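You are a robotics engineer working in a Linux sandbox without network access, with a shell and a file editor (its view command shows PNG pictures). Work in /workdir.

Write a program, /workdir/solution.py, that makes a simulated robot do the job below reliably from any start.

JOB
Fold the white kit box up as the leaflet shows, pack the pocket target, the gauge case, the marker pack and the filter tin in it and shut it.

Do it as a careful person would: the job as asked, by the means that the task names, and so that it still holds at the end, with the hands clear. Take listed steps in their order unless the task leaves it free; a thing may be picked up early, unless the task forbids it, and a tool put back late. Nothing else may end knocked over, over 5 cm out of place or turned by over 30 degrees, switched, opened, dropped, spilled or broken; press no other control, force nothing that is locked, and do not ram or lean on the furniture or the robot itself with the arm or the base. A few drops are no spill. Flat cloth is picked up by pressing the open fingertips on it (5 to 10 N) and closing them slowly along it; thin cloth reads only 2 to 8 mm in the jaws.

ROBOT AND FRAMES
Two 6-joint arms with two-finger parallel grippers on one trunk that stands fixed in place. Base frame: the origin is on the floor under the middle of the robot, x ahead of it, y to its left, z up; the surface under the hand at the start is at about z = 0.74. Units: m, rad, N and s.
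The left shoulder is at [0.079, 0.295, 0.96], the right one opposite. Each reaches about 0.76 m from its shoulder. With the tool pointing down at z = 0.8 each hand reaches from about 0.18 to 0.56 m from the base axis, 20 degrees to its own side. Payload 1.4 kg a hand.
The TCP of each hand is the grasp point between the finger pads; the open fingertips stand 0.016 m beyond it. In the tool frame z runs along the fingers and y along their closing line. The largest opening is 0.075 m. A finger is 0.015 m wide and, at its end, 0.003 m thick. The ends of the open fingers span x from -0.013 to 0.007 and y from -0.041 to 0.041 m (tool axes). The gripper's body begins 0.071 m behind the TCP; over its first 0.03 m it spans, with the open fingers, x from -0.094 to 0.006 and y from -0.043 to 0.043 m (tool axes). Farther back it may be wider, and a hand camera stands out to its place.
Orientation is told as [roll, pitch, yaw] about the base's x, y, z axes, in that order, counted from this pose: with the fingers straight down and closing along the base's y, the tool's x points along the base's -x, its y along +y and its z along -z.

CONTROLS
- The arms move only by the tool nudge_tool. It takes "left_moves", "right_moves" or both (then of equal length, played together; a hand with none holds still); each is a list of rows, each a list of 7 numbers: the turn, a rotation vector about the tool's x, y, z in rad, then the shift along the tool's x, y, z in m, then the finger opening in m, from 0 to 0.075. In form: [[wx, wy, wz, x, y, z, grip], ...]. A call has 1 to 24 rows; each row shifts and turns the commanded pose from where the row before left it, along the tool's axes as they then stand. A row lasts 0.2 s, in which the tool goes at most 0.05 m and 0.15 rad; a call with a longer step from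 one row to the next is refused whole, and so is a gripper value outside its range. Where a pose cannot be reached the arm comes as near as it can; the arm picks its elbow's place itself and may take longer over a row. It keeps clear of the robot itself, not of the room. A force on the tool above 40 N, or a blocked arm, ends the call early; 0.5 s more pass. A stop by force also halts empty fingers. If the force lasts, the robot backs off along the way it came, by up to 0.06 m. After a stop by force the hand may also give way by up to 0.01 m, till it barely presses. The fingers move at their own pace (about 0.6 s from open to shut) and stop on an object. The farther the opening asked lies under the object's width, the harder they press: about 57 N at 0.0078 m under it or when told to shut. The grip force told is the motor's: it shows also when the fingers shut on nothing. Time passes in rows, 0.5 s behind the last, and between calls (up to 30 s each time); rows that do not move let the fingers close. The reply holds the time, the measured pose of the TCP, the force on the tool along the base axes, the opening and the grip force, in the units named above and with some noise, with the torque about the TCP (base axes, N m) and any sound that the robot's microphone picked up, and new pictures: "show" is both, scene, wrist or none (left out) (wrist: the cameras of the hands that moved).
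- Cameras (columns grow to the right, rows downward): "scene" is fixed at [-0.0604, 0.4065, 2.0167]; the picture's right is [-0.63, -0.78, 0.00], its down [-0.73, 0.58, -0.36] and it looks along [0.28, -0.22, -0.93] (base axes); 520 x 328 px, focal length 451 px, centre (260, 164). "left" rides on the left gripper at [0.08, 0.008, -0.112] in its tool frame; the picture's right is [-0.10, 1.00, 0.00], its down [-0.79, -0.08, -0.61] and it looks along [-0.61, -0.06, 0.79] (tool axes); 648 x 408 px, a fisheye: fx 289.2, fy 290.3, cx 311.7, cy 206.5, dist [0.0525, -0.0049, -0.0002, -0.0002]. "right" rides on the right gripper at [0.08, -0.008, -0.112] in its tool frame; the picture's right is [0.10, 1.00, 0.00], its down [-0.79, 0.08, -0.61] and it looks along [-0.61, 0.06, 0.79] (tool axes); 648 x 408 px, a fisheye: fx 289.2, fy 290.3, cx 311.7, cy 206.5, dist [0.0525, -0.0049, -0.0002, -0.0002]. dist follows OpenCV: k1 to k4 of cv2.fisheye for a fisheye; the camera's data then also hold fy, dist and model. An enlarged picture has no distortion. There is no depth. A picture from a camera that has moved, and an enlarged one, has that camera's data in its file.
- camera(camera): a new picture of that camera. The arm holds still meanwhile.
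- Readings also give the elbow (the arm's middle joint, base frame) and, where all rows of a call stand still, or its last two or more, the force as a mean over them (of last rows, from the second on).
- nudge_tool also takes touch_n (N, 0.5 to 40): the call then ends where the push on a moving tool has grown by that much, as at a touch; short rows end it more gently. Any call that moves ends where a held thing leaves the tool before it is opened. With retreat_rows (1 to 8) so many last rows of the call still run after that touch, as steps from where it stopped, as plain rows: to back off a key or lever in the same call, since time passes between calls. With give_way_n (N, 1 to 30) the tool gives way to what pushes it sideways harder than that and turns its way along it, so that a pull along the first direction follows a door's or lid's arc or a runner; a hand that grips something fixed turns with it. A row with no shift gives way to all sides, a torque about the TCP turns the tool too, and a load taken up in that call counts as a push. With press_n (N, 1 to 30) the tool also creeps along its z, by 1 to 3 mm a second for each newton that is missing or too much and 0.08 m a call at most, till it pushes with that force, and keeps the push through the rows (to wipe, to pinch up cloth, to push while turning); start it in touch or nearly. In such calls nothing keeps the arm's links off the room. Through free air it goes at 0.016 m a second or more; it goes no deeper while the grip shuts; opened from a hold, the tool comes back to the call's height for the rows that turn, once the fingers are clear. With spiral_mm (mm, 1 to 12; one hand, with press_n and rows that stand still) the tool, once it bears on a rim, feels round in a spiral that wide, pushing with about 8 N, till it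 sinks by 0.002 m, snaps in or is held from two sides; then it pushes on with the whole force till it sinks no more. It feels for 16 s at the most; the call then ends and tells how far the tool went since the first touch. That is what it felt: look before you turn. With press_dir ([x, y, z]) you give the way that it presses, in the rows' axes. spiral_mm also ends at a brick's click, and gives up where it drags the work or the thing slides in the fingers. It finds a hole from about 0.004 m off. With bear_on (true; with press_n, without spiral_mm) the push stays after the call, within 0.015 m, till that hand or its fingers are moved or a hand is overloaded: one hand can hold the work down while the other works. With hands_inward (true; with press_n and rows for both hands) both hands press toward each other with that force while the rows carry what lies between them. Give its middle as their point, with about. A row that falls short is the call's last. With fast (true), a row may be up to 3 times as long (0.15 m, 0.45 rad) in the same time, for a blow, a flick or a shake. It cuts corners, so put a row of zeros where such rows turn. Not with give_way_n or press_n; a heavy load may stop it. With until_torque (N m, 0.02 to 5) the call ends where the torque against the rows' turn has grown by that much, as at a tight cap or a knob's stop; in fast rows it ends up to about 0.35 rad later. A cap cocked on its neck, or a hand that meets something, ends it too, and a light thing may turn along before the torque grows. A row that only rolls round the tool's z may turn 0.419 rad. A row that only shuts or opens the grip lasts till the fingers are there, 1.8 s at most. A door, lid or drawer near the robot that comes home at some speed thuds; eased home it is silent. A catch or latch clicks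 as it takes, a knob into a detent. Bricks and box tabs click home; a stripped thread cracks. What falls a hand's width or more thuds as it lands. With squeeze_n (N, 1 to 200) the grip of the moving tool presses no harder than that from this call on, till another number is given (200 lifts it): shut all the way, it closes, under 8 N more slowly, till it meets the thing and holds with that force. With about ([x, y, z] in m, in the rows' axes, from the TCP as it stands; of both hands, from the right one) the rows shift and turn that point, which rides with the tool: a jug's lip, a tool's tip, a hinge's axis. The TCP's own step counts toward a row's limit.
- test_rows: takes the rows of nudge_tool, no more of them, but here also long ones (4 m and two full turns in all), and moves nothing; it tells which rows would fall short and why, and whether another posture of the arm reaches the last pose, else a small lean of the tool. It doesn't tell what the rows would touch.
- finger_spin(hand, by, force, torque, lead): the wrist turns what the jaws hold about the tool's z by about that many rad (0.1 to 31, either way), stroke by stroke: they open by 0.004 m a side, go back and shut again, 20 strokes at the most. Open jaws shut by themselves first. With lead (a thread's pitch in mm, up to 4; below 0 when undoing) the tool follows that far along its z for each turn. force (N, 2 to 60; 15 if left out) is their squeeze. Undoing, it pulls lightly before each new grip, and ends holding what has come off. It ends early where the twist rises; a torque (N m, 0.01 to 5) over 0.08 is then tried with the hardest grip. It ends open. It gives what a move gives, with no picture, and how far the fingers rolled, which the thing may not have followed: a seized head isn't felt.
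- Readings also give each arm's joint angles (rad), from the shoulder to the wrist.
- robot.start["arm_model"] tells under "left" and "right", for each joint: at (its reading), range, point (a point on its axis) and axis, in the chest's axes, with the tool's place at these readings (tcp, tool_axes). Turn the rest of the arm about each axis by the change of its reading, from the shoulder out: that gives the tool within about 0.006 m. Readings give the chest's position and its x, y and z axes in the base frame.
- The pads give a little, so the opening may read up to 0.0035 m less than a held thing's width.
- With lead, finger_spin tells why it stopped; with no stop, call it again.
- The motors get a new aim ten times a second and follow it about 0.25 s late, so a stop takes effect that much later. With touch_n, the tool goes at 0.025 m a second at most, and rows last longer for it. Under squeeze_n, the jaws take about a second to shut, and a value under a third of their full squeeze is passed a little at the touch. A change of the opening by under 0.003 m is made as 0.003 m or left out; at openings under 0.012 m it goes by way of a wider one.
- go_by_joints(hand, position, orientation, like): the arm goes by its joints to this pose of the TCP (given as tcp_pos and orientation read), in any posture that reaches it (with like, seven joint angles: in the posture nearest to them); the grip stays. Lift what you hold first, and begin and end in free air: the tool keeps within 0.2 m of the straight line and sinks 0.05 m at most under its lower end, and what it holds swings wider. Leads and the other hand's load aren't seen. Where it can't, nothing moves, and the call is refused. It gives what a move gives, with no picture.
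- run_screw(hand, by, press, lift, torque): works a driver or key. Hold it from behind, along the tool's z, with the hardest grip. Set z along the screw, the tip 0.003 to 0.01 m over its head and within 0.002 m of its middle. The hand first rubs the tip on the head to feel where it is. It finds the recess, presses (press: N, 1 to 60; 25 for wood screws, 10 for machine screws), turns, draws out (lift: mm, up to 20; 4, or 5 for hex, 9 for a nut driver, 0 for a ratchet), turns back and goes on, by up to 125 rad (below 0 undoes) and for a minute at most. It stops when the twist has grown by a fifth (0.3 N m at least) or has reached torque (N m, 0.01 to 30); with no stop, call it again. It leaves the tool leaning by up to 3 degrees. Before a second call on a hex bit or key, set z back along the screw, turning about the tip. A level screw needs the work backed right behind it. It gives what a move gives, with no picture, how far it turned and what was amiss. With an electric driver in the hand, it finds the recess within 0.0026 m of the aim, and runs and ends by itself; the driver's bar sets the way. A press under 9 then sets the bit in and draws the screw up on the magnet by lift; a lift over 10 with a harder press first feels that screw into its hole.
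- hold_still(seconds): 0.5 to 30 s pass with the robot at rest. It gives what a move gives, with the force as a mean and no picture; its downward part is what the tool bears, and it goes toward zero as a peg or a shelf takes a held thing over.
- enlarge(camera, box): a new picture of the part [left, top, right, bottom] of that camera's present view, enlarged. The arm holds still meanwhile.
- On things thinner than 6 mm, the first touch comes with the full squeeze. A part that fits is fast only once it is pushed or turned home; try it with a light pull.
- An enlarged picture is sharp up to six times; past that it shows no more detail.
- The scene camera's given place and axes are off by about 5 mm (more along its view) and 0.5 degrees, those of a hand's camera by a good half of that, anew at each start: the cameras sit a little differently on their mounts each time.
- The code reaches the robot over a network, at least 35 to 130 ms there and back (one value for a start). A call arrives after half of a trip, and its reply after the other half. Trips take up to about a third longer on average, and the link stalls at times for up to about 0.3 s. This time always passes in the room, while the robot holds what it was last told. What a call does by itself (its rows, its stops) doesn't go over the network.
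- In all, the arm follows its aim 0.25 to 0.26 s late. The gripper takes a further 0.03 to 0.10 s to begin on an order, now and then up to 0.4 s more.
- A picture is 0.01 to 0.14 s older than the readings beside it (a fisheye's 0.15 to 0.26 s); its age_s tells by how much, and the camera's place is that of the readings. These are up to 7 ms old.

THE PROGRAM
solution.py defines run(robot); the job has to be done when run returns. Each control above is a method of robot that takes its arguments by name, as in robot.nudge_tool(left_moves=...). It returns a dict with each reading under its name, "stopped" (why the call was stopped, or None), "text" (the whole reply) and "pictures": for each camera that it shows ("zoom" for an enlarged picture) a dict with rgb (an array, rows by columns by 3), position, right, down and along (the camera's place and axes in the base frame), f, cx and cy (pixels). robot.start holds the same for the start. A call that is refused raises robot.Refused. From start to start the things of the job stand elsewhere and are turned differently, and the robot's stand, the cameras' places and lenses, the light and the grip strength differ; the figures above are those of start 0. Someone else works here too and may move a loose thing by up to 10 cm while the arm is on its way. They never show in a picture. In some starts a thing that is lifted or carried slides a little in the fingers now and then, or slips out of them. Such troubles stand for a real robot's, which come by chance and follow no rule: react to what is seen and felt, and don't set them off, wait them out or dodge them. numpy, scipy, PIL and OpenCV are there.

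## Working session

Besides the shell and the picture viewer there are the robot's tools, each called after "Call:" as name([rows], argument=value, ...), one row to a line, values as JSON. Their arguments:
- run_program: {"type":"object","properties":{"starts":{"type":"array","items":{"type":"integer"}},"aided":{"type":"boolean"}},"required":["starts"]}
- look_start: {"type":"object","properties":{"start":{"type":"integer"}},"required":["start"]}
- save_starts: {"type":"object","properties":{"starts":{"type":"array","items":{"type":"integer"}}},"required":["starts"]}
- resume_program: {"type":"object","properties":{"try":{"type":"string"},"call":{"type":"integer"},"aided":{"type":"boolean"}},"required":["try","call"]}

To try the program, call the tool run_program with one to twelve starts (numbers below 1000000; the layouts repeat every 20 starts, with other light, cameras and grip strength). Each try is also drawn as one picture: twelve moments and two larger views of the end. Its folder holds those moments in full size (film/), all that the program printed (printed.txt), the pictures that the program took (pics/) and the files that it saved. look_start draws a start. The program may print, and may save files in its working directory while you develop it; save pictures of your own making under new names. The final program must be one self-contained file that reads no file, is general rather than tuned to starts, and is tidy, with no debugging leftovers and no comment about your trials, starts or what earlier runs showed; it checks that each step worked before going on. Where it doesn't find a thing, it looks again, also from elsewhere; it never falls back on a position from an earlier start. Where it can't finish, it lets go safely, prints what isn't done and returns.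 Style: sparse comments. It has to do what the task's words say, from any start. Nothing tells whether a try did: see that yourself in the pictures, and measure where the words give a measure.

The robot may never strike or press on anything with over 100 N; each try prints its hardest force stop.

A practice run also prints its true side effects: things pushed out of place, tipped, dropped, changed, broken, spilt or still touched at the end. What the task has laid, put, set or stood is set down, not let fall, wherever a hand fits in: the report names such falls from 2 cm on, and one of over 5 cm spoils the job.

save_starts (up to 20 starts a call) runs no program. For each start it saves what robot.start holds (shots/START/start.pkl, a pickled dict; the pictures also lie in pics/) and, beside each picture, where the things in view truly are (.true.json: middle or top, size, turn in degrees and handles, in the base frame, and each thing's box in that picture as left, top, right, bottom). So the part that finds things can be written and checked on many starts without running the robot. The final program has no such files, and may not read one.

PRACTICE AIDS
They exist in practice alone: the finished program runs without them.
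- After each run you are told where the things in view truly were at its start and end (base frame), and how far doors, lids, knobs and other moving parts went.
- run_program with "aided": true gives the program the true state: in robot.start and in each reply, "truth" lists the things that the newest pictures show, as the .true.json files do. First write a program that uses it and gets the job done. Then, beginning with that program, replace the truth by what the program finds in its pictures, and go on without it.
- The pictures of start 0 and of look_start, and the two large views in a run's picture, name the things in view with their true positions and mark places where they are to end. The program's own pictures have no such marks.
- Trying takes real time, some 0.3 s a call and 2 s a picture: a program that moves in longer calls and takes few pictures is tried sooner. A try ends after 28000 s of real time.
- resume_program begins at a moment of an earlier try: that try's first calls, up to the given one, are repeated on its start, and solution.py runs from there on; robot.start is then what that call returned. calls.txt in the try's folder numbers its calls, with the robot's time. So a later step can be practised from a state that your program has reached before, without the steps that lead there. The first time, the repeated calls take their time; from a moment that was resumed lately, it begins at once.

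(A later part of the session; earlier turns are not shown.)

```bash
cd /workdir/dev; ls -la; wc -l head.py kin.py model.py track.py arm.py move.py job.py dbg.py e3.py z1.py z2.py z3.py; cat mk.py head.py kin.py model.py
```

```text
total 5900
drwxr-xr-x 2 agent agent    4096 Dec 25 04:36 .
drwxr-xr-x 7 agent agent    4096 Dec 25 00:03 ..
-rw-r--r-- 1 agent agent    3013 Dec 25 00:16 arm.py
-rw-r--r-- 1 agent agent     615 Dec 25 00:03 base.py
-rw-r--r-- 1 agent agent    1535 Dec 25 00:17 dbg.py
-rw-r--r-- 1 agent agent    1114 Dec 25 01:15 dry.py
-rw-r--r-- 1 agent agent    1324 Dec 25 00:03 e1.py
-rw-r--r-- 1 agent agent    1839 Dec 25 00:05 e2.py
-rw-r--r-- 1 agent agent    3725 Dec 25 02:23 e3.py
-rw-r--r-- 1 agent agent  673286 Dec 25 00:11 fit006.pkl
-rw-r--r-- 1 agent agent     667 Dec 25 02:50 head.py
-rw-r--r-- 1 agent agent   13910 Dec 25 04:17 job.py
-rw-r--r-- 1 agent agent    1421 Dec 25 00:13 kin.py
-rwxr-xr-x 1 agent agent     156 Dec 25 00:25 last.sh
-rw-r--r-- 1 agent agent     170 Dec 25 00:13 lib.py
-rw-r--r-- 1 agent agent 5100128 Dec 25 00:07 map.npy
-rw-r--r-- 1 agent agent     368 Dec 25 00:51 mk.py
-rw-r--r-- 1 agent agent    3714 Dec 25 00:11 model.py
-rw-r--r-- 1 agent agent    5979 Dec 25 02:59 move.py
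-rw-r--r-- 1 agent agent    3894 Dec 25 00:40 move_old.py
-rw-r--r-- 1 agent agent     606 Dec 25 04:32 off.py
-rw-r--r-- 1 agent agent     353 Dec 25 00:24 pin.py
-rwxr-xr-x 1 agent agent      83 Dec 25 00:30 py
-rw-r--r-- 1 agent agent    1014 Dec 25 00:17 sheet.py
-rw-r--r-- 1 agent agent     528 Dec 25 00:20 show.py
-rw-r--r-- 1 agent agent    1086 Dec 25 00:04 t1.py
-rw-r--r-- 1 agent agent     317 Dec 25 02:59 t10.py
-rw-r--r-- 1 agent agent     377 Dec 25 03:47 t11.py
-rw-r--r-- 1 agent agent     993 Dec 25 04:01 t12.py
-rw-r--r-- 1 agent agent     494 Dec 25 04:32 t13.py
-rw-r--r-- 1 agent agent    1166 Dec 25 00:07 t2.py
-rw-r--r-- 1 agent agent    2697 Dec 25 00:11 t3.py
-rw-r--r-- 1 agent agent    1606 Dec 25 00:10 t4.py
-rw-r--r-- 1 agent agent    2322 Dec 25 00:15 t5.py
-rw-r--r-- 1 agent agent     967 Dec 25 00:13 t6.py
-rw-r--r-- 1 agent agent    2181 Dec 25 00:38 t7.py
-rw-r--r-- 1 agent agent     692 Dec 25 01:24 t8.py
-rw-r--r-- 1 agent agent     597 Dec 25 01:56 t9.py
-rw-r--r-- 1 agent agent    4130 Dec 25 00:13 track.py
-rw-r--r-- 1 agent agent     440 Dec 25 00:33 txt.py
-rw-r--r-- 1 agent agent     802 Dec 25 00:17 x1.py
-rw-r--r-- 1 agent agent    1036 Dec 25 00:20 x2.py
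-rw-r--r-- 1 agent agent    1083 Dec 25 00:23 x3.py
-rw-r--r-- 1 agent agent    1310 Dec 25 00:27 x4.py
-rw-r--r-- 1 agent agent     884 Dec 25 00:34 x5.py
-rw-r--r-- 1 agent agent    1221 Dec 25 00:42 x6.py
-rw-r--r-- 1 agent agent    1279 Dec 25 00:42 x7.py
-rw-r--r-- 1 agent agent    1586 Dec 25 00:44 x8.py
-rw-r--r-- 1 agent agent    1460 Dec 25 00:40 xl.py
-rw-r--r-- 1 agent agent     605 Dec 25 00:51 y1.py
-rw-r--r-- 1 agent agent    1261 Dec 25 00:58 y2.py
-rw-r--r-- 1 agent agent    2201 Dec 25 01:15 y3.py
-rw-r--r-- 1 agent agent     703 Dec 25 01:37 y4.py
-rw-r--r-- 1 agent agent    1966 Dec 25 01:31 y5.py
-rw-r--r-- 1 agent agent     664 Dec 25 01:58 y6.py
-rw-r--r-- 1 agent agent     423 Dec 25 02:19 y7.py
-rw-r--r-- 1 agent agent     385 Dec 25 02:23 y8.py
-rw-r--r-- 1 agent agent    1004 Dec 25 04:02 y9.py
-rw-r--r-- 1 agent agent    2232 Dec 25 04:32 z1.py
-rw-r--r-- 1 agent agent    1685 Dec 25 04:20 z2.py
-rw-r--r-- 1 agent agent    3501 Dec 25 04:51 z3.py
   36 head.py
   31 kin.py
   70 model.py
   75 track.py
   54 arm.py
  108 move.py
  187 job.py
   29 dbg.py
   55 e3.py
   31 z1.py
   30 z2.py
   48 z3.py
  754 total
import sys,glob,base64
parts=['head','kin','model','track','arm','move','job','dbg','e3',sys.argv[1]]
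st=''
if len(sys.argv)>2: st=base64.b64encode(open(glob.glob(f'/workdir/runs/{sys.argv[2]}*/state_{sys.argv[3]}.pkl')[0],'rb').read()).decode()
open('/workdir/solution.py','w').write('\n'.join(open(f'/workdir/dev/{p}.py').read() for p in parts)+f'\nSTATE={st!r}\n')
import re
import numpy as np
import cv2
from scipy.ndimage import map_coordinates
from scipy.optimize import least_squares
from scipy.spatial.transform import Rotation as Rot

R0 = np.diag([-1., 1, -1])
TABLE = 0.74
UP = np.array([0., 0, 1])


def rv(v):
    return Rot.from_rotvec(np.asarray(v, float)).as_matrix()


def vr(R):
    return Rot.from_matrix(R).as_rotvec()


def rx(deg):
    return rv([np.radians(deg), 0, 0])


def ry(deg):
    return rv([0, np.radians(deg), 0])


def rz(deg):
    return rv([0, 0, np.radians(deg)])


def read_pose(r, h):
    return np.array(r[h + '_tcp_pos'], float), Rot.from_euler('xyz', r[h + '_orientation']).as_matrix() @ R0


def skew(a): return np.array([[0,-a[2],a[1]],[a[2],0,-a[0]],[-a[1],a[0],0]])
J6=[0,1,3,4,5,6]
class Chain:
    def __init__(s,start,h):
        m=start['arm_model'][h]
        C=np.array(start['chest axes'],float).T; o=np.array(start['chest position'],float)
        s.q0=np.array(m['at'])[J6]; s.lo,s.hi=np.array(m['range'])[J6].T
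        s.pt=np.array(m['point'])[J6]@C.T+o
        a=np.array(m['axis'])[J6]@C.T; s.ax=a/np.linalg.norm(a,axis=1)[:,None]
        s.p=C@np.array(m['tcp'])+o
        s.R=Rot.from_matrix(C@np.array(m['tool_axes']).T).as_matrix()
        s.K=[skew(a) for a in s.ax]; s.K2=[k@k for k in s.K]
    def fk(s,q):
        R=np.eye(3);t=np.zeros(3);P=[];A=[]
        for i in range(6):
            P.append(R@s.pt[i]+t);A.append(R@s.ax[i])
            d=q[i]-s.q0[i]; Q=np.eye(3)+np.sin(d)*s.K[i]+(1-np.cos(d))*s.K2[i]
            t=t+R@(s.pt[i]-Q@s.pt[i]);R=R@Q
        return R@s.p+t,R@s.R,np.array(P),np.array(A)
    def jac(s,q):
        p,R,P,A=s.fk(q)
        return p,R,np.vstack([np.cross(A,p-P).T,A.T])
    def ik(s,p,R,q,n=40,free=False):
        q=np.array(q,float)
        for _ in range(n):
            pc,Rc,J=s.jac(q)
            e=np.r_[p-pc,0.2*vr(R@Rc.T)]; J[3:]*=0.2
            if e@e<1e-9:break
            d=J.T@np.linalg.solve(J@J.T+1e-4*np.eye(6),e)
            q=np.clip(q+d*min(1,0.4/np.abs(d).max()),s.lo-0.3*free,s.hi+0.3*free)
        return q,float(np.linalg.norm(e))
MM=0.001
HALF=1.5*MM
def _both(pts): return list(pts)+[(-x,y) for x,y in pts[::-1]]
def _panels():
    # name: parent, point on the crease, its axis, outline of the flat panel (mm)
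    P={'base':(None,None,None,_both([(91.5,-86.5),(91.5,86.5)]))}
    P['front']=('base',(0,-86.5),(-1,0),_both([(92.5,-134.7),(92.5,-94),(91.2,-86.5)]))
    P['top']=('front',(0,-134.7),(-1,0),_both([(88.7,-141.5),(88.7,-134.7)]))
    P['inner']=('top',(0,-141.5),(-1,0),_both([(32,-187.1),(34.5,-190.1),(65.5,-190.1),(68,-187.1),(85.7,-187.1),(88.7,-141.5)]))
    P['back']=('base',(0,86.5),(1,0),_both([(91.1,86.5),(91.1,134.7)]))
    P['lid']=('back',(0,134.7),(1,0),_both([(87.3,134.7),(87.3,297.5)]))
    P['flap']=('lid',(0,297.7),(1,0),_both([(81.6,297.5),(70.3,335.8)]))
    for n,s in (('R',1),('L',-1)):
        m=lambda pts:[(s*x,y) for x,y in pts][::s]
        P['side'+n]=('base',(s*91.5,0),(0,-s),m([(91.5,-83.2),(139,-83.2),(139,83.2),(91.5,83.2)]))
        P['fear'+n]=('side'+n,(0,-83.2),(-1,0),m([(94,-142.9),(127.2,-142.9),(137.1,-122.8),(137.1,-83.2),(94,-83.2)]))
        P['bear'+n]=('side'+n,(0,83.2),(1,0),m([(93.8,83.2),(137.1,83.2),(137.1,118.3),(127,138.4),(93.8,138.4)]))
        P['wing'+n]=('lid',(s*87,0),(0,-s),m([(87.3,140),(95,141.8),(105.4,149.6),(116.7,164.8),(126.4,183.8),(126.4,274),(87.3,290)]))
    return P
PANELS=_panels()
NAMES=list(PANELS)
POLY={n:np.array(p[3])*MM for n,p in PANELS.items()}
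SLOTS=[np.array([(a,-77.5),(b,-77.5),(b,-81.5),(a,-81.5)])*MM for a,b in ((32,68),(-68,-32))]
def frames(ang):
    F={}
    for n,(par,pt,ax,_) in PANELS.items():
        if par is None:
            F[n]=(np.eye(3),np.zeros(3)); continue
        K=skew([ax[0],ax[1],0]); a=np.radians(ang.get(n,0.))
        Q=np.eye(3)+np.sin(a)*K+(1-np.cos(a))*K@K
        o=np.array([pt[0],pt[1],0])*MM; R,t=F[par]
        F[n]=(R@Q,t+R@(o-Q@o))
    return F
def inside(poly,xy):
    a=poly;b=np.roll(poly,-1,0);x=xy[:,:1];y=xy[:,1:2]
    dy=b[:,1]-a[:,1]
    hit=((a[:,1]>y)!=(b[:,1]>y))&(x<a[:,0]+(y-a[:,1])*(b[:,0]-a[:,0])/np.where(dy==0,1,dy))
    return hit.sum(1)%2==1
def _edge_samples(step=4*MM):
    out=[]
    for k,n in enumerate(NAMES):
        for poly in [POLY[n]]+(SLOTS if n=='base' else []):
            for a,b in zip(poly,np.roll(poly,-1,0)):
                L=np.linalg.norm(b-a); t=(b-a)/L; m=max(1,int(L/step))
                if L<3.5*MM: continue
                for f in (np.arange(m)+.5)/m:
                    p=a+f*(b-a); o=(p+0.3*MM*np.array([t[1],-t[0]]))[None]
                    j=[i for i,q in enumerate(NAMES) if q!=n and inside(POLY[q],o)[0]]
                    out.append((k,*p,*t,j[0] if j else -1))
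    return np.array(out)
EDGES=_edge_samples()
def project(c,P):
    x,y,z=P[...,0],P[...,1],P[...,2]
    if c.get('model')!='fisheye':
        z=np.maximum(z,1e-3)
        return np.stack([c['cx']-.5+c['f']*x/z,c['cy']-.5+c['f']*y/z],-1)
    r=np.hypot(x,y)+1e-12; t=np.minimum(np.arctan2(r,z),1.7); k=c['dist']; t2=t*t
    s=t*(1+t2*(k[0]+t2*(k[1]+t2*(k[2]+t2*k[3]))))/r
    return np.stack([c['cx']+c['f']*x*s,c['cy']+c['fy']*y*s],-1)
def rays(c,uv):
    uv=np.asarray(uv,float)
    if c.get('model')!='fisheye':
        d=np.stack([(uv[...,0]+.5-c['cx'])/c['f'],(uv[...,1]+.5-c['cy'])/c['f'],np.ones(uv.shape[:-1])],-1)
        return d/np.linalg.norm(d,axis=-1,keepdims=True)
    x=(uv[...,0]-c['cx'])/c['f'];y=(uv[...,1]-c['cy'])/c['fy'];r=np.hypot(x,y)+1e-12;t=r.copy();k=c['dist']
    for _ in range(8):
        t2=t*t;t=r/(1+t2*(k[0]+t2*(k[1]+t2*(k[2]+t2*k[3]))))
    return np.stack([np.sin(t)*x/r,np.sin(t)*y/r,np.cos(t)],-1)
def cam_pose(c):
    return np.array(c['position'],float),Rot.from_matrix(np.array([c['right'],c['down'],c['along']]).T).as_matrix()
```

```bash
cd /workdir/dev; cat track.py arm.py
```

```text
HINGES=NAMES[1:]
def _below(n,h):
    return n is not None and (n==h or _below(PANELS[n][0],h))
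MOVES=np.array([[_below(n,h) for h in HINGES] for n in NAMES])
def hidden(F,eye,P,own,far=1.0,skip=()):
    """Whether a panel cuts the lines from the eye through the points P, before `far` times their length."""
    out=np.zeros(len(P),bool)
    for k,n in enumerate(NAMES):
        if n in skip: continue
        R,t=F[n]; e=(eye-t)@R; Q=(P-t)@R
        dz=e[2]-Q[:,2]; s=(e[2]-np.sign(e[2])*HALF)/np.where(np.abs(dz)<1e-9,1e-9,dz)
        m=(s>0)&(s<far)&(own!=k)
        if m.any(): out[m]|=inside(POLY[n],e[:2]+s[m,None]*(Q[m,:2]-e[:2]))
    return out
class View:
    def __init__(s,c):
        s.c={k:v for k,v in c.items() if k!='rgb'}
        rgb=cv2.GaussianBlur(c['rgb'].astype('f4'),(0,0),0.8)
        s.red=rgb[...,0]; s.white=np.percentile(s.red,90)
        dark=(rgb[...,1]<0.36*s.white).astype('u1')
        s.dark=cv2.dilate(cv2.morphologyEx(dark,cv2.MORPH_OPEN,np.ones((11,11))),np.ones((5,5)))
def model_edges(ang,eye):
    F=frames(ang); k=EDGES[:,0].astype(int)
    R=np.array([F[n][0] for n in NAMES]); t=np.array([F[n][1] for n in NAMES])
    face=np.sign(((eye-t)*R[:,:,2]).sum(1))
    P=t[k]+np.einsum('nij,nj->ni',R[k],np.c_[EDGES[:,1:3],face[k]*HALF])
    T=np.einsum('nij,nj->ni',R[k][:,:,:2],EDGES[:,3:5])
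    N=np.einsum('nij,nj->ni',R[k][:,:,:2],np.c_[EDGES[:,4],-EDGES[:,3]])
    V=eye-P; V/=np.linalg.norm(V,axis=1)[:,None]
    ok=(EDGES[:,5]<0)&(np.abs((V*R[k][:,:,2]).sum(1))>0.15)&~hidden(F,eye,P,k,0.995)
    on_card=hidden(F,eye,P+N*MM,k,9.)
    ok&=~on_card|((V*N).sum(1)>0.15)
    return F,P[ok],T[ok],N[ok],k[ok]
def track(view,p,R,cov,ang,sig,ranges):
    """Fit the camera's pose in the box frame, and the creases named in sig, to the card's edges."""
    c=view.c; H,W=view.red.shape; free=list(sig); ang=dict(ang); col=[HINGES.index(n) for n in free]
    prior=np.zeros((6+len(free),)*2); prior[:6,:6]=np.linalg.inv(cov)
    prior[6:,6:]=np.diag([np.radians(sig[n])**-2 for n in free])
    x=np.zeros(len(prior)); out=None
    for rg in ranges:
        F,P,T,N,k=model_edges(ang,p)
        uv=project(c,(P-p)@R)
        ok=(uv[:,0]>3)&(uv[:,0]<W-4)&(uv[:,1]>3)&(uv[:,1]<H-4)
        P,T,N,k,uv=P[ok],T[ok],N[ok],k[ok],uv[ok]
        if len(P)<12: return None
        G=np.stack([project(c,(P+d*1e-5-p)@R)-uv for d in np.eye(3)],-1)/1e-5
        t=np.einsum('nij,nj->ni',G,T); n=np.c_[t[:,1],-t[:,0]]; n/=np.linalg.norm(n,axis=1)[:,None]+1e-12
        n*=np.sign((np.einsum('nij,nj->ni',G,N)*n).sum(1))[:,None]
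        s=np.arange(-rg-2,rg+2.01,.5); Q=uv[:,None]+s[None,:,None]*n[:,None]
        I=map_coordinates(view.red,[Q[...,1],Q[...,0]],order=1,mode='nearest')
        D=map_coordinates(view.dark,[Q[...,1],Q[...,0]],order=0,mode='nearest')
        g=(I[:,:-4]-I[:,4:])*(D[:,2:-2]==0); s=s[2:-2]
        j=np.argmax(g*np.exp(-.5*(s/rg)**2),1).clip(1,len(s)-2); i=np.arange(len(j))
        a,b,d=g[i,j-1],g[i,j],g[i,j+1]
        off=s[j]+.25*np.clip((a-d)/np.minimum(a-2*b+d,-1e-6),-1,1)+.37
        seen=D[:,D.shape[1]//2]==0
        ok=(b>0.1*view.white)&(a>0)&(d>0)
        if ok.sum()<12: return None
        g=np.einsum('ni,nij->nj',n,G)
        J=[-g,-np.cross(P-p,g)]
        for h,m in zip(free,col):
            par,pt,ax,_=PANELS[h]; Rp,tp=F[par]
            J.append(((np.cross(Rp@[ax[0],ax[1],0],P-tp-Rp@[pt[0]*MM,pt[1]*MM,0])*g).sum(1)*MOVES[k,m])[:,None])
        J=np.hstack(J); dx=np.zeros(len(x)); sg=max(rg/5,.6)
        for _ in range(5):
            r=off-J@dx; w=ok/(1+(r/sg)**2)**(1 if rg>5 else 2)/sg**2/3
            A=J.T@(J*w[:,None]); dx=np.linalg.solve(A+prior,J.T@(w*off)-prior@x)
        x+=dx; p=p+dx[:3]; R=rv(dx[3:6])@R
        for h,d in zip(free,dx[6:]): ang[h]=ang.get(h,0.)+np.degrees(d)
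        good=ok&(np.abs(off-J@dx)<1.2)
        post=np.linalg.inv(A+prior)
        out=dict(p=p,R=R,ang=ang,cov=post[:6,:6],sig=dict(zip(free,np.degrees(np.sqrt(np.diag(post)[6:])))),
                 good=int(good.sum()),seen=int(seen.sum()),
                 hits={n:(int(good[k==i].sum()),int(seen[k==i].sum())) for i,n in enumerate(NAMES)})
    return out
CAL_SIG=np.r_[[.05]*6,[.004,.006,.012,.02],[.003],[.003]*3,[.006]*3,[.012]*2,[.015,.015,.008]]
LINK_MASS=np.array([1.4,1.0,.45,.4,.65])
class Arm:
    """One arm: its readings, its commanded pose, and a model of where the tool truly is."""
    def __init__(s,start,h):
        s.h=h; s.ch=Chain(start,h); s.cal=np.zeros(len(CAL_SIG))
        s.q=np.array(start[h+'_joint angles'])[J6]; s.way=0.
        s.read(start); s.cmd=read_pose(start,h); s.grip=start[h+'_opening']
        pc,Rc=cam_pose(start['pictures'][h]); p,R=s.cmd
        s.mount=(R.T@(pc-p),R.T@Rc)
    def read(s,r):
        if s.h+'_tcp_pos' not in r: return
        q=s.ch.ik(*read_pose(r,s.h),np.array(r[s.h+'_joint angles'])[J6])[0]
        s.way=float(np.clip(s.way+(q[0]-s.q[0])/0.01,-1,1)); s.q=q
        s.force=np.array(r[s.h+'_contact_force']); s.opening=r[s.h+'_opening']
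    def load(s,q):
        p,R,P,A=s.ch.fk(q)
        com=np.vstack([(P[1:5]+P[2:6])/2,p+R@[-.044,0,-.1]])
        m=np.cumsum((com*LINK_MASS[:,None])[::-1],0)[::-1]-np.cumsum(LINK_MASS[::-1])[::-1,None]*P[1:]
        return -9.81*(A[1:5,0]*m[:4,1]-A[1:5,1]*m[:4,0])-[7.5,4.5,.6,0]
    def slip(s,q,cal,way=0.,load=None):
        d=cal[:6].copy(); d[1:5]+=cal[6:10]*(s.load(q) if load is None else load); d[0]+=cal[10]*way
        return d
    def true(s,q=None,cal=None,way=None,load=None):
        q=s.q if q is None else q; cal=s.cal if cal is None else cal
        p,R,_,_=s.ch.fk(q+s.slip(q,cal,s.way if way is None else way,load))
        K=skew([cal[17],cal[18],0]); Q=np.eye(3)+K+K@K/2
        return s.ch.pt[0]+Q@(p-s.ch.pt[0])+cal[19:22],Q@R
    def camera(s,q=None,cal=None,way=None,load=None):
        cal=s.cal if cal is None else cal
        p,R=s.true(q,cal,way,load)
        return p+R@(s.mount[0]+cal[11:14]),R@rv(cal[14:17])@s.mount[1]
    def solve(s,p,R,q=None):
        """Joint readings at which the tool truly has this pose, and how far that falls short."""
        q=s.q if q is None else q
        Q=rv([-s.cal[17],-s.cal[18],0]); p=s.ch.pt[0]+Q@(p-s.ch.pt[0]-s.cal[19:22]); R=Q@R
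        d=s.slip(q,s.cal)
        qt,e=s.ch.ik(p,R,q+d,free=True)
        q=qt-s.slip(qt-d,s.cal)
        return q,e+0.2*np.maximum(0,np.maximum(s.ch.lo+.03-q,q-s.ch.hi+.03)).sum()+0.2*max(0,0.42-q[2])
def calibrate(arms,shots,box):
    """Fit both arms' errors and the blank's pose to camera poses seen on the flat blank."""
    n=len(CAL_SIG); hs=list(arms)
    def res(x):
        out=[x[:2*n]]; b=np.r_[x[-3:-1],TABLE+HALF]; Rb=rv([0,0,x[-1]])
        for h,q,way,load,p,R,W in shots:
            i=hs.index(h)*n
            pc,Rc=arms[h].camera(q,x[i:i+n]*CAL_SIG,way,load)
            out.append(W@np.r_[Rb.T@(pc-b)-p,vr(Rb.T@Rc@R.T)])
        return np.concatenate(out)
    x=np.r_[np.concatenate([arms[h].cal/CAL_SIG for h in hs]),box]
    f=least_squares(res,x,x_scale=np.r_[np.ones(2*n),.02,.02,.05],loss='soft_l1',f_scale=2,max_nfev=12)
    for i,h in enumerate(hs): arms[h].cal=f.x[i*n:i*n+n]*CAL_SIG
    return f.x[-3:],f.fun[2*n:].reshape(-1,6)
```

```bash
cd /workdir/dev; cat move.py dbg.py e3.py
```

```text
TIP=np.array([0,0,0.0143])
KP=np.array([80.,80,80,10,10,10])
ZERO=np.zeros(6)
def wrench(F): return np.r_[F,ZERO][:6]
class Fault(Exception):
    pass
def between(a,b,f):
    return a[0]+f*(b[0]-a[0]),rv(f*vr(b[1]@a[1].T))@a[1]
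class Mover:
    def __init__(s,robot):
        s.robot=robot; s.arms={h:Arm(robot.start,h) for h in ('left','right')}
        for a in s.arms.values(): s.rebase(a)
    def rebase(s,a):
        a.goal=a.q.copy(); a.qc=a.q.copy(); a.lead=np.zeros(6); a.push=ZERO
    def call(s,name,**k):
        r=getattr(s.robot,name)(**k)
        for a in s.arms.values(): a.read(r)
        s.last=r
        return r
    def aim(s,h):
        p,R=s.arms[h].true(s.arms[h].goal,way=0.)
        return p+R@TIP,R
    def tip(s,h):
        p,R=s.arms[h].true()
        return p+R@TIP,R
    def joints(s,h,poses,q=None):
        a=s.arms[h]; out=[]; q=a.q if q is None else q; worst=0
        for p,R in poses:
            q,e=a.solve(p-R@TIP,R,q); out.append(q); worst=max(worst,e)
        return out,worst
    def lag(s,a,q):
        load=np.abs(a.load(q)[:2]+[7.5,4.5])
        return np.r_[.0039,.0031+.00138*load[0],.0031+.00125*load[1],.0105,.009,.0075]
    def command(s,a,plan):
        """The commands that put the joints on a plan, ahead of their friction and give."""
        out=[]; q0=a.goal; lead=a.lead
        for q,g,F in plan:
            lead=np.clip(lead+(q-q0)/0.0007,-1,1); q0=q
            p,R,P,A=a.ch.fk(q)
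            give=(np.cross(A,p+R@TIP-P)@F[:3]+A@F[3:])/KP
            give*=min(1,.1/max(np.linalg.norm(give@np.cross(A,p-P)),1e-9))
            out.append((np.clip(q+lead*s.lag(a,q)+give,a.ch.lo+.005,a.ch.hi-.005),q,lead,F,g))
        return out
    def play(s,plans,loose=False,**opt):
        """Run rows {hand: [(joints, grip, push)]}; with loose, go on where the fingers lose their hold."""
        n=max(len(v) for v in plans.values()); i=0
        cmds={h:s.command(s.arms[h],v+v[-1:]*(n-len(v))) for h,v in plans.items()}
        while i<n:
            for h,a in s.arms.items():
                if h not in cmds and getattr(a,'lost',False) and np.any(a.push): cmds[h]=[(a.qc,a.goal,a.lead,a.push,a.grip)]*n
            rows={h:[] for h in cmds}; ends={}
            for h in cmds:
                a=s.arms[h]; p0,Ra=a.cmd
                for qc,*_,g in cmds[h][i:i+24]:
                    p,R=a.ch.fk(qc)[:2]; w=vr(Ra.T@R); d=Ra.T@(p-p0)
                    k=min(1,.148/max(np.linalg.norm(w),1e-9),.049/max(np.linalg.norm(d),1e-9))
                    p0,Ra=p0+Ra@d*k,Ra@rv(w*k); rows[h].append([float(v) for v in (*w*k,*d*k,g)])
                ends[h]=p0,Ra
            r=s.call('nudge_tool',**{h+'_moves':rows[h] for h in rows},**(opt if i+24>=n else {k:v for k,v in opt.items() if k!='show'}))
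            why=r['stopped'] or next((t for t in r['text'].split('\n') if 'out of reach' in t),None)
            for h in rows:
                a=s.arms[h]; a.cmd=ends[h]; a.qc,a.goal,a.lead,a.push,a.grip=cmds[h][i:i+24][-1]
                if why and h in plans: s.rebase(a)
            for h,a in s.arms.items():
                if r['stopped'] or why and h in plans: a.cmd=read_pose(r,h); a.lost=True
            if not why: i+=24
            elif loose and 'left the tool' in why: i+=max(1,int(re.search(r'row (\d+)',why)[1])-1); say('   loose',i,n)
            else: raise Fault(why)
    def plan(s,h,pts,step=0.02,turn=0.1,grip=None,push=None,rest=0):
        """Rows along straight lines of the fingertips through pts: (p, R[, grip[, push]])."""
        a=s.arms[h]; cur=s.aim(h); g0=a.grip if grip is None else grip; F0=a.push; poses=[]; more=[]
        for w in pts:
            g=w[2] if len(w)>2 else g0; F=wrench(w[3] if len(w)>3 else ZERO if push is None else push)
            n=int(max(np.linalg.norm(w[0]-cur[0])/step,np.linalg.norm(vr(w[1]@cur[1].T))/turn,np.linalg.norm((F-F0)[:3])/5)-1e-6)+1
            for f in np.arange(1,n+1)/n:
                poses.append(between(cur,w,f)); more.append((g0+f*(g-g0),F0+f*(F-F0)))
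            cur=w; g0=g; F0=F
        qs,e=s.joints(h,poses,a.goal)
        if e>0.002: raise Fault(f'the {h} hand cannot reach {np.round(pts[-1][0],3)} ({e:.3f})')
        rows=[(q,*m) for q,m in zip(qs,more)]
        return rows+rows[-1:]*rest
    def line(s,h,pts,step=0.02,turn=0.1,grip=None,push=None,rest=0,**opt):
        return s.play({h:s.plan(h,pts,step,turn,grip,push,rest)},**opt)
    def swing(s,h,p,R,grip=None,rest=0,**opt):
        """Go by the joints through free air."""
        a=s.arms[h]; q0=a.goal
        if getattr(a,'lost',False): s.resync(h)
        q1,e=s.reach(h,p,R)
        if e>0.002: raise Fault(f'the {h} hand cannot reach {np.round(p,3)} ({e:.3f})')
        path=[a.ch.fk(q0+f*(q1-q0))[:2] for f in np.linspace(0,1,9)]
        n=int(8*max(max(np.linalg.norm(u[0]-v[0])/0.04,np.linalg.norm(vr(u[1]@v[1].T))/0.135) for u,v in zip(path,path[1:])))+1
        rows=[(q0+f*(q1-q0),a.grip if grip is None else grip,ZERO) for f in np.arange(1,n+1)/n]
        s.play({h:rows+rows[-1:]*rest},**opt)
    def resync(s,h):
        """After a stop, give the arm a known commanded pose again."""
        a=s.arms[h]; p,R=a.cmd; before=a.q
        s.call('go_by_joints',hand=h,position=p.tolist(),orientation=Rot.from_matrix(R@R0).as_euler('xyz').tolist()); a.lost=False
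        say('resync',h,(a.ch.fk(a.q)[0]-a.ch.fk(before)[0])/MM,(a.ch.fk(a.q)[0]-a.ch.fk(a.goal)[0])/MM)
    def reach(s,h,p,R):
        a=s.arms[h]; d=p-a.ch.pt[0]; az=np.arctan2(d[1],d[0])
        roll=np.arctan2(-R[1,0]+R[0,1]*-1,-R[0,0]+R[1,1])-az; roll=(roll+np.pi)%(2*np.pi)-np.pi
        q=np.array([az*a.ch.ax[0,2],.6,1.7,.7,1.57,np.clip(roll*(1 if h=='left' else -1),-2,2)])
        return a.solve(p-R@TIP,R,q)
    def felt(s,h):
        """The push of the tip, from how far the joints stand off their command."""
        a=s.arms[h]; p,R,P,A=a.ch.fk(a.q); lag=s.lag(a,a.q)
        J=np.cross(A,p+R@TIP-P)/(KP*lag)[:,None]
        return np.linalg.lstsq(J,(a.qc-a.q)/lag-a.lead,rcond=None)[0]
import pickle
LOG=[]
class Spy:
    def __init__(s,robot):
        s._r=robot; s.start=robot.start; s.Refused=robot.Refused; s.n=0; s.job=None
        LOG.append(dict(tag='start',r=robot.start))
    def __getattr__(s,name):
        def f(**k):
            r=getattr(s._r,name)(**k); s.n+=1
            LOG.append(dict(tag=name,k=k,r=r,n=s.n))
            return r
        return f
def note(tag,**k):
    LOG.append(dict(tag='note',what=tag,**k))
def say(*a):
    t=' '.join(str(np.round(x,1)) if isinstance(x,(np.ndarray,float)) else str(x) for x in a)
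    LOG.append(dict(tag='say',t=t))
def dump():
    for e in LOG:
        if 'r' in e:
            e['r']=dict(e['r']); e['r']['pictures']={h:{**c,'rgb':cv2.imencode('.jpg',c['rgb'],[cv2.IMWRITE_JPEG_QUALITY,97])[1]} for h,c in e['r'].get('pictures',{}).items()}
    pickle.dump(LOG,open('log.pkl','wb'))
    open('say.txt','w').write('\n'.join(e['t'] for e in LOG if e['tag']=='say')+'\n')
SHORT={'right side':'sideR','left side':'sideL','right front ear':'fearR','left front ear':'fearL','right back ear':'bearR','left back ear':'bearL','front wall':'front','wall top':'top','inner wall':'inner','back wall':'back','lid':'lid','lid flap':'flap','right lid wing':'wingR','left lid wing':'wingL'}
def true_angles(r):
    return {SHORT[t['name'][14:]]:t['now'] for t in r.get('truth',[]) if t['name'][14:] in SHORT and 'now' in t}
def true_box(r):
    b=[t for t in r.get('truth',[]) if t['name']=='white kit box']
    return (b[0]['centre'],b[0]['yaw'],b[0]['tilt']) if b else None
def ang(s): return ' '.join(f'{k}={v:.1f}' for k,v in true_angles(s.last).items() if abs(v-s.shown.get(k,0))>.7 and not s.shown.__setitem__(k,v))
def bx(s):
    b=true_box(s.last); return '' if b is None else f'box {b[0]} {b[1]} {b[2]}'
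def stf(s,h,tag='',w=None):
    t,R=s.tip(h); c,Rc=s.aim(h); a=s.arms[h]; o=oc=np.zeros(3)
    if w is not None: sg=np.sign((s.RB()@w)@R[:,1]); o=R[:,1]*sg*a.opening/2; oc=Rc[:,1]*sg*a.opening/2
    I=lambda v:'['+' '.join(f'{x:.0f}' for x in v)+']'
    say(tag,'tip',I(s.B(t+o)),'aim',I(s.B(c+oc)),'F',I(s.RB().T@s.felt(h)),'rot',I(np.degrees(s.RB().T@vr(R@Rc.T))),ang(s),(s.last['stopped'] or '')[:60],'SHORT'*('out of reach' in s.last['text']))
class Exp(Job):
    def shot(s,h,wide):
        a=s.arms[h]; c=s.last['pictures'][h]; pc,Rc=a.camera(); Rb=s.RB(); b=np.r_[s.box[:2],TABLE+HALF]
        f=track(View(c),Rb.T@(pc-b),Rb.T@Rc,np.diag([.02**2]*3+[.06**2]*3),{},{},(40,40,25,15,8,4,3) if wide else (15,8,4,3))
        if f is None or f['good']<80: say('no fit'); return
        s.shots.append((h,a.q,a.way,a.load(a.q),f['p'],f['R'],np.linalg.inv(np.linalg.cholesky(f['cov']+np.diag([.0005**2]*3+[.0015**2]*3)))))
        s.box,_=calibrate(s.arms,s.shots,s.box)
    def calib(s):
        b=true_box(s.robot.start); s.box=np.r_[b[0][:2],np.radians(b[1]%360)]; s.shots=[]; b0=s.box.copy(); s.ang={}; s.shown={}
        for h,other in (('left','right'),('right','left')):
            a=s.arms[h]; o=s.arms[other]
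            s.swing(other,np.r_[.3,o.ch.pt[0,1]*1.4,.95],R0)
            for k,(X,Y,Z,pit,rol,spin) in enumerate([(0,-30,130,0,0,0),(60,-60,60,0,0,-80),(-60,-20,60,-20,0,-70),(60,-100,70,0,20,80),(-40,-110,60,-15,-20,70),(0,60,70,-30,0,0),(-40,-120,60,-10,15,0)]):
                if h=='right': Y+=170+max(0,s.box[1]-.17)*800
                p=s.W(X,Y,Z); d=p-a.ch.pt[0]
                R=rz(np.degrees(np.arctan2(d[1],d[0])))@ry(pit)@rx(rol)@rz(spin)@R0
                if s.reach(h,p,R)[1]>.002: say('skip',h,k); continue
                s.swing(h,p,R,grip=.075*(k%2==0),rest=1,show='wrist'); s.shot(h,k<2)
            p,R=s.tip(h); s.line(h,[(p+UP*.08,R)])
        s.boff=s.box-b0; say('boff',s.boff*1e3)
    def look(s):
        b=true_box(s.last)
        if b: s.box=np.r_[b[0][:2],np.radians(b[1]%360)]+s.boff
        s.ang.update(true_angles(s.last)); s.ang['roll']=s.ang.get('top',0)+s.ang.get('inner',0)
    def peek(s,size=0.2,at=(0,0,30)):
        c=s.scene; pc,Rc=cam_pose(c); d=Rc.T@(s.W(*at)-pc); u,v=project(c,d); w=size*c['f']/d[2]
        r=s.call('enlarge',camera='scene',box=[int(max(0,u-w)),int(max(0,v-w*.63)),int(min(520,u+w)),int(min(328,v+w*.63))])
    def save(s,name):
        d={k:v for k,v in s.__dict__.items() if k not in('robot','last','arms')}
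        d['arms']={h:{k:v for k,v in a.__dict__.items() if k!='ch'} for h,a in s.arms.items()}
        d['chs']={h:a.ch.__dict__ for h,a in s.arms.items()}; d['n']=s.robot.n
        pickle.dump(d,open(f'state_{name}.pkl','wb')); say('saved',name,'at call',s.robot.n)
def run(robot):
    import base64,traceback
    np.set_printoptions(suppress=True)
    spy=Spy(robot)
    if STATE:
        d=pickle.loads(base64.b64decode(STATE)); s=Exp.__new__(Exp); s.robot=spy; s.last=robot.start; spy.n=d.pop('n'); arms=d.pop('arms'); chs=d.pop('chs'); s.__dict__.update(d); s.arms={}
        for h in arms:
            a=s.arms[h]=Arm.__new__(Arm); a.__dict__.update(arms[h]); a.ch=Chain.__new__(Chain); a.ch.__dict__.update(chs[h]); a.push=wrench(a.push)
    else:
        s=Exp(spy); s.scene={k:v for k,v in robot.start['pictures']['scene'].items() if k!='rgb'}
    try:
        if not STATE: s.calib(); s.save('cal')
        main(s)
    except Exception: say(traceback.format_exc()[-500:])
    dump()
```

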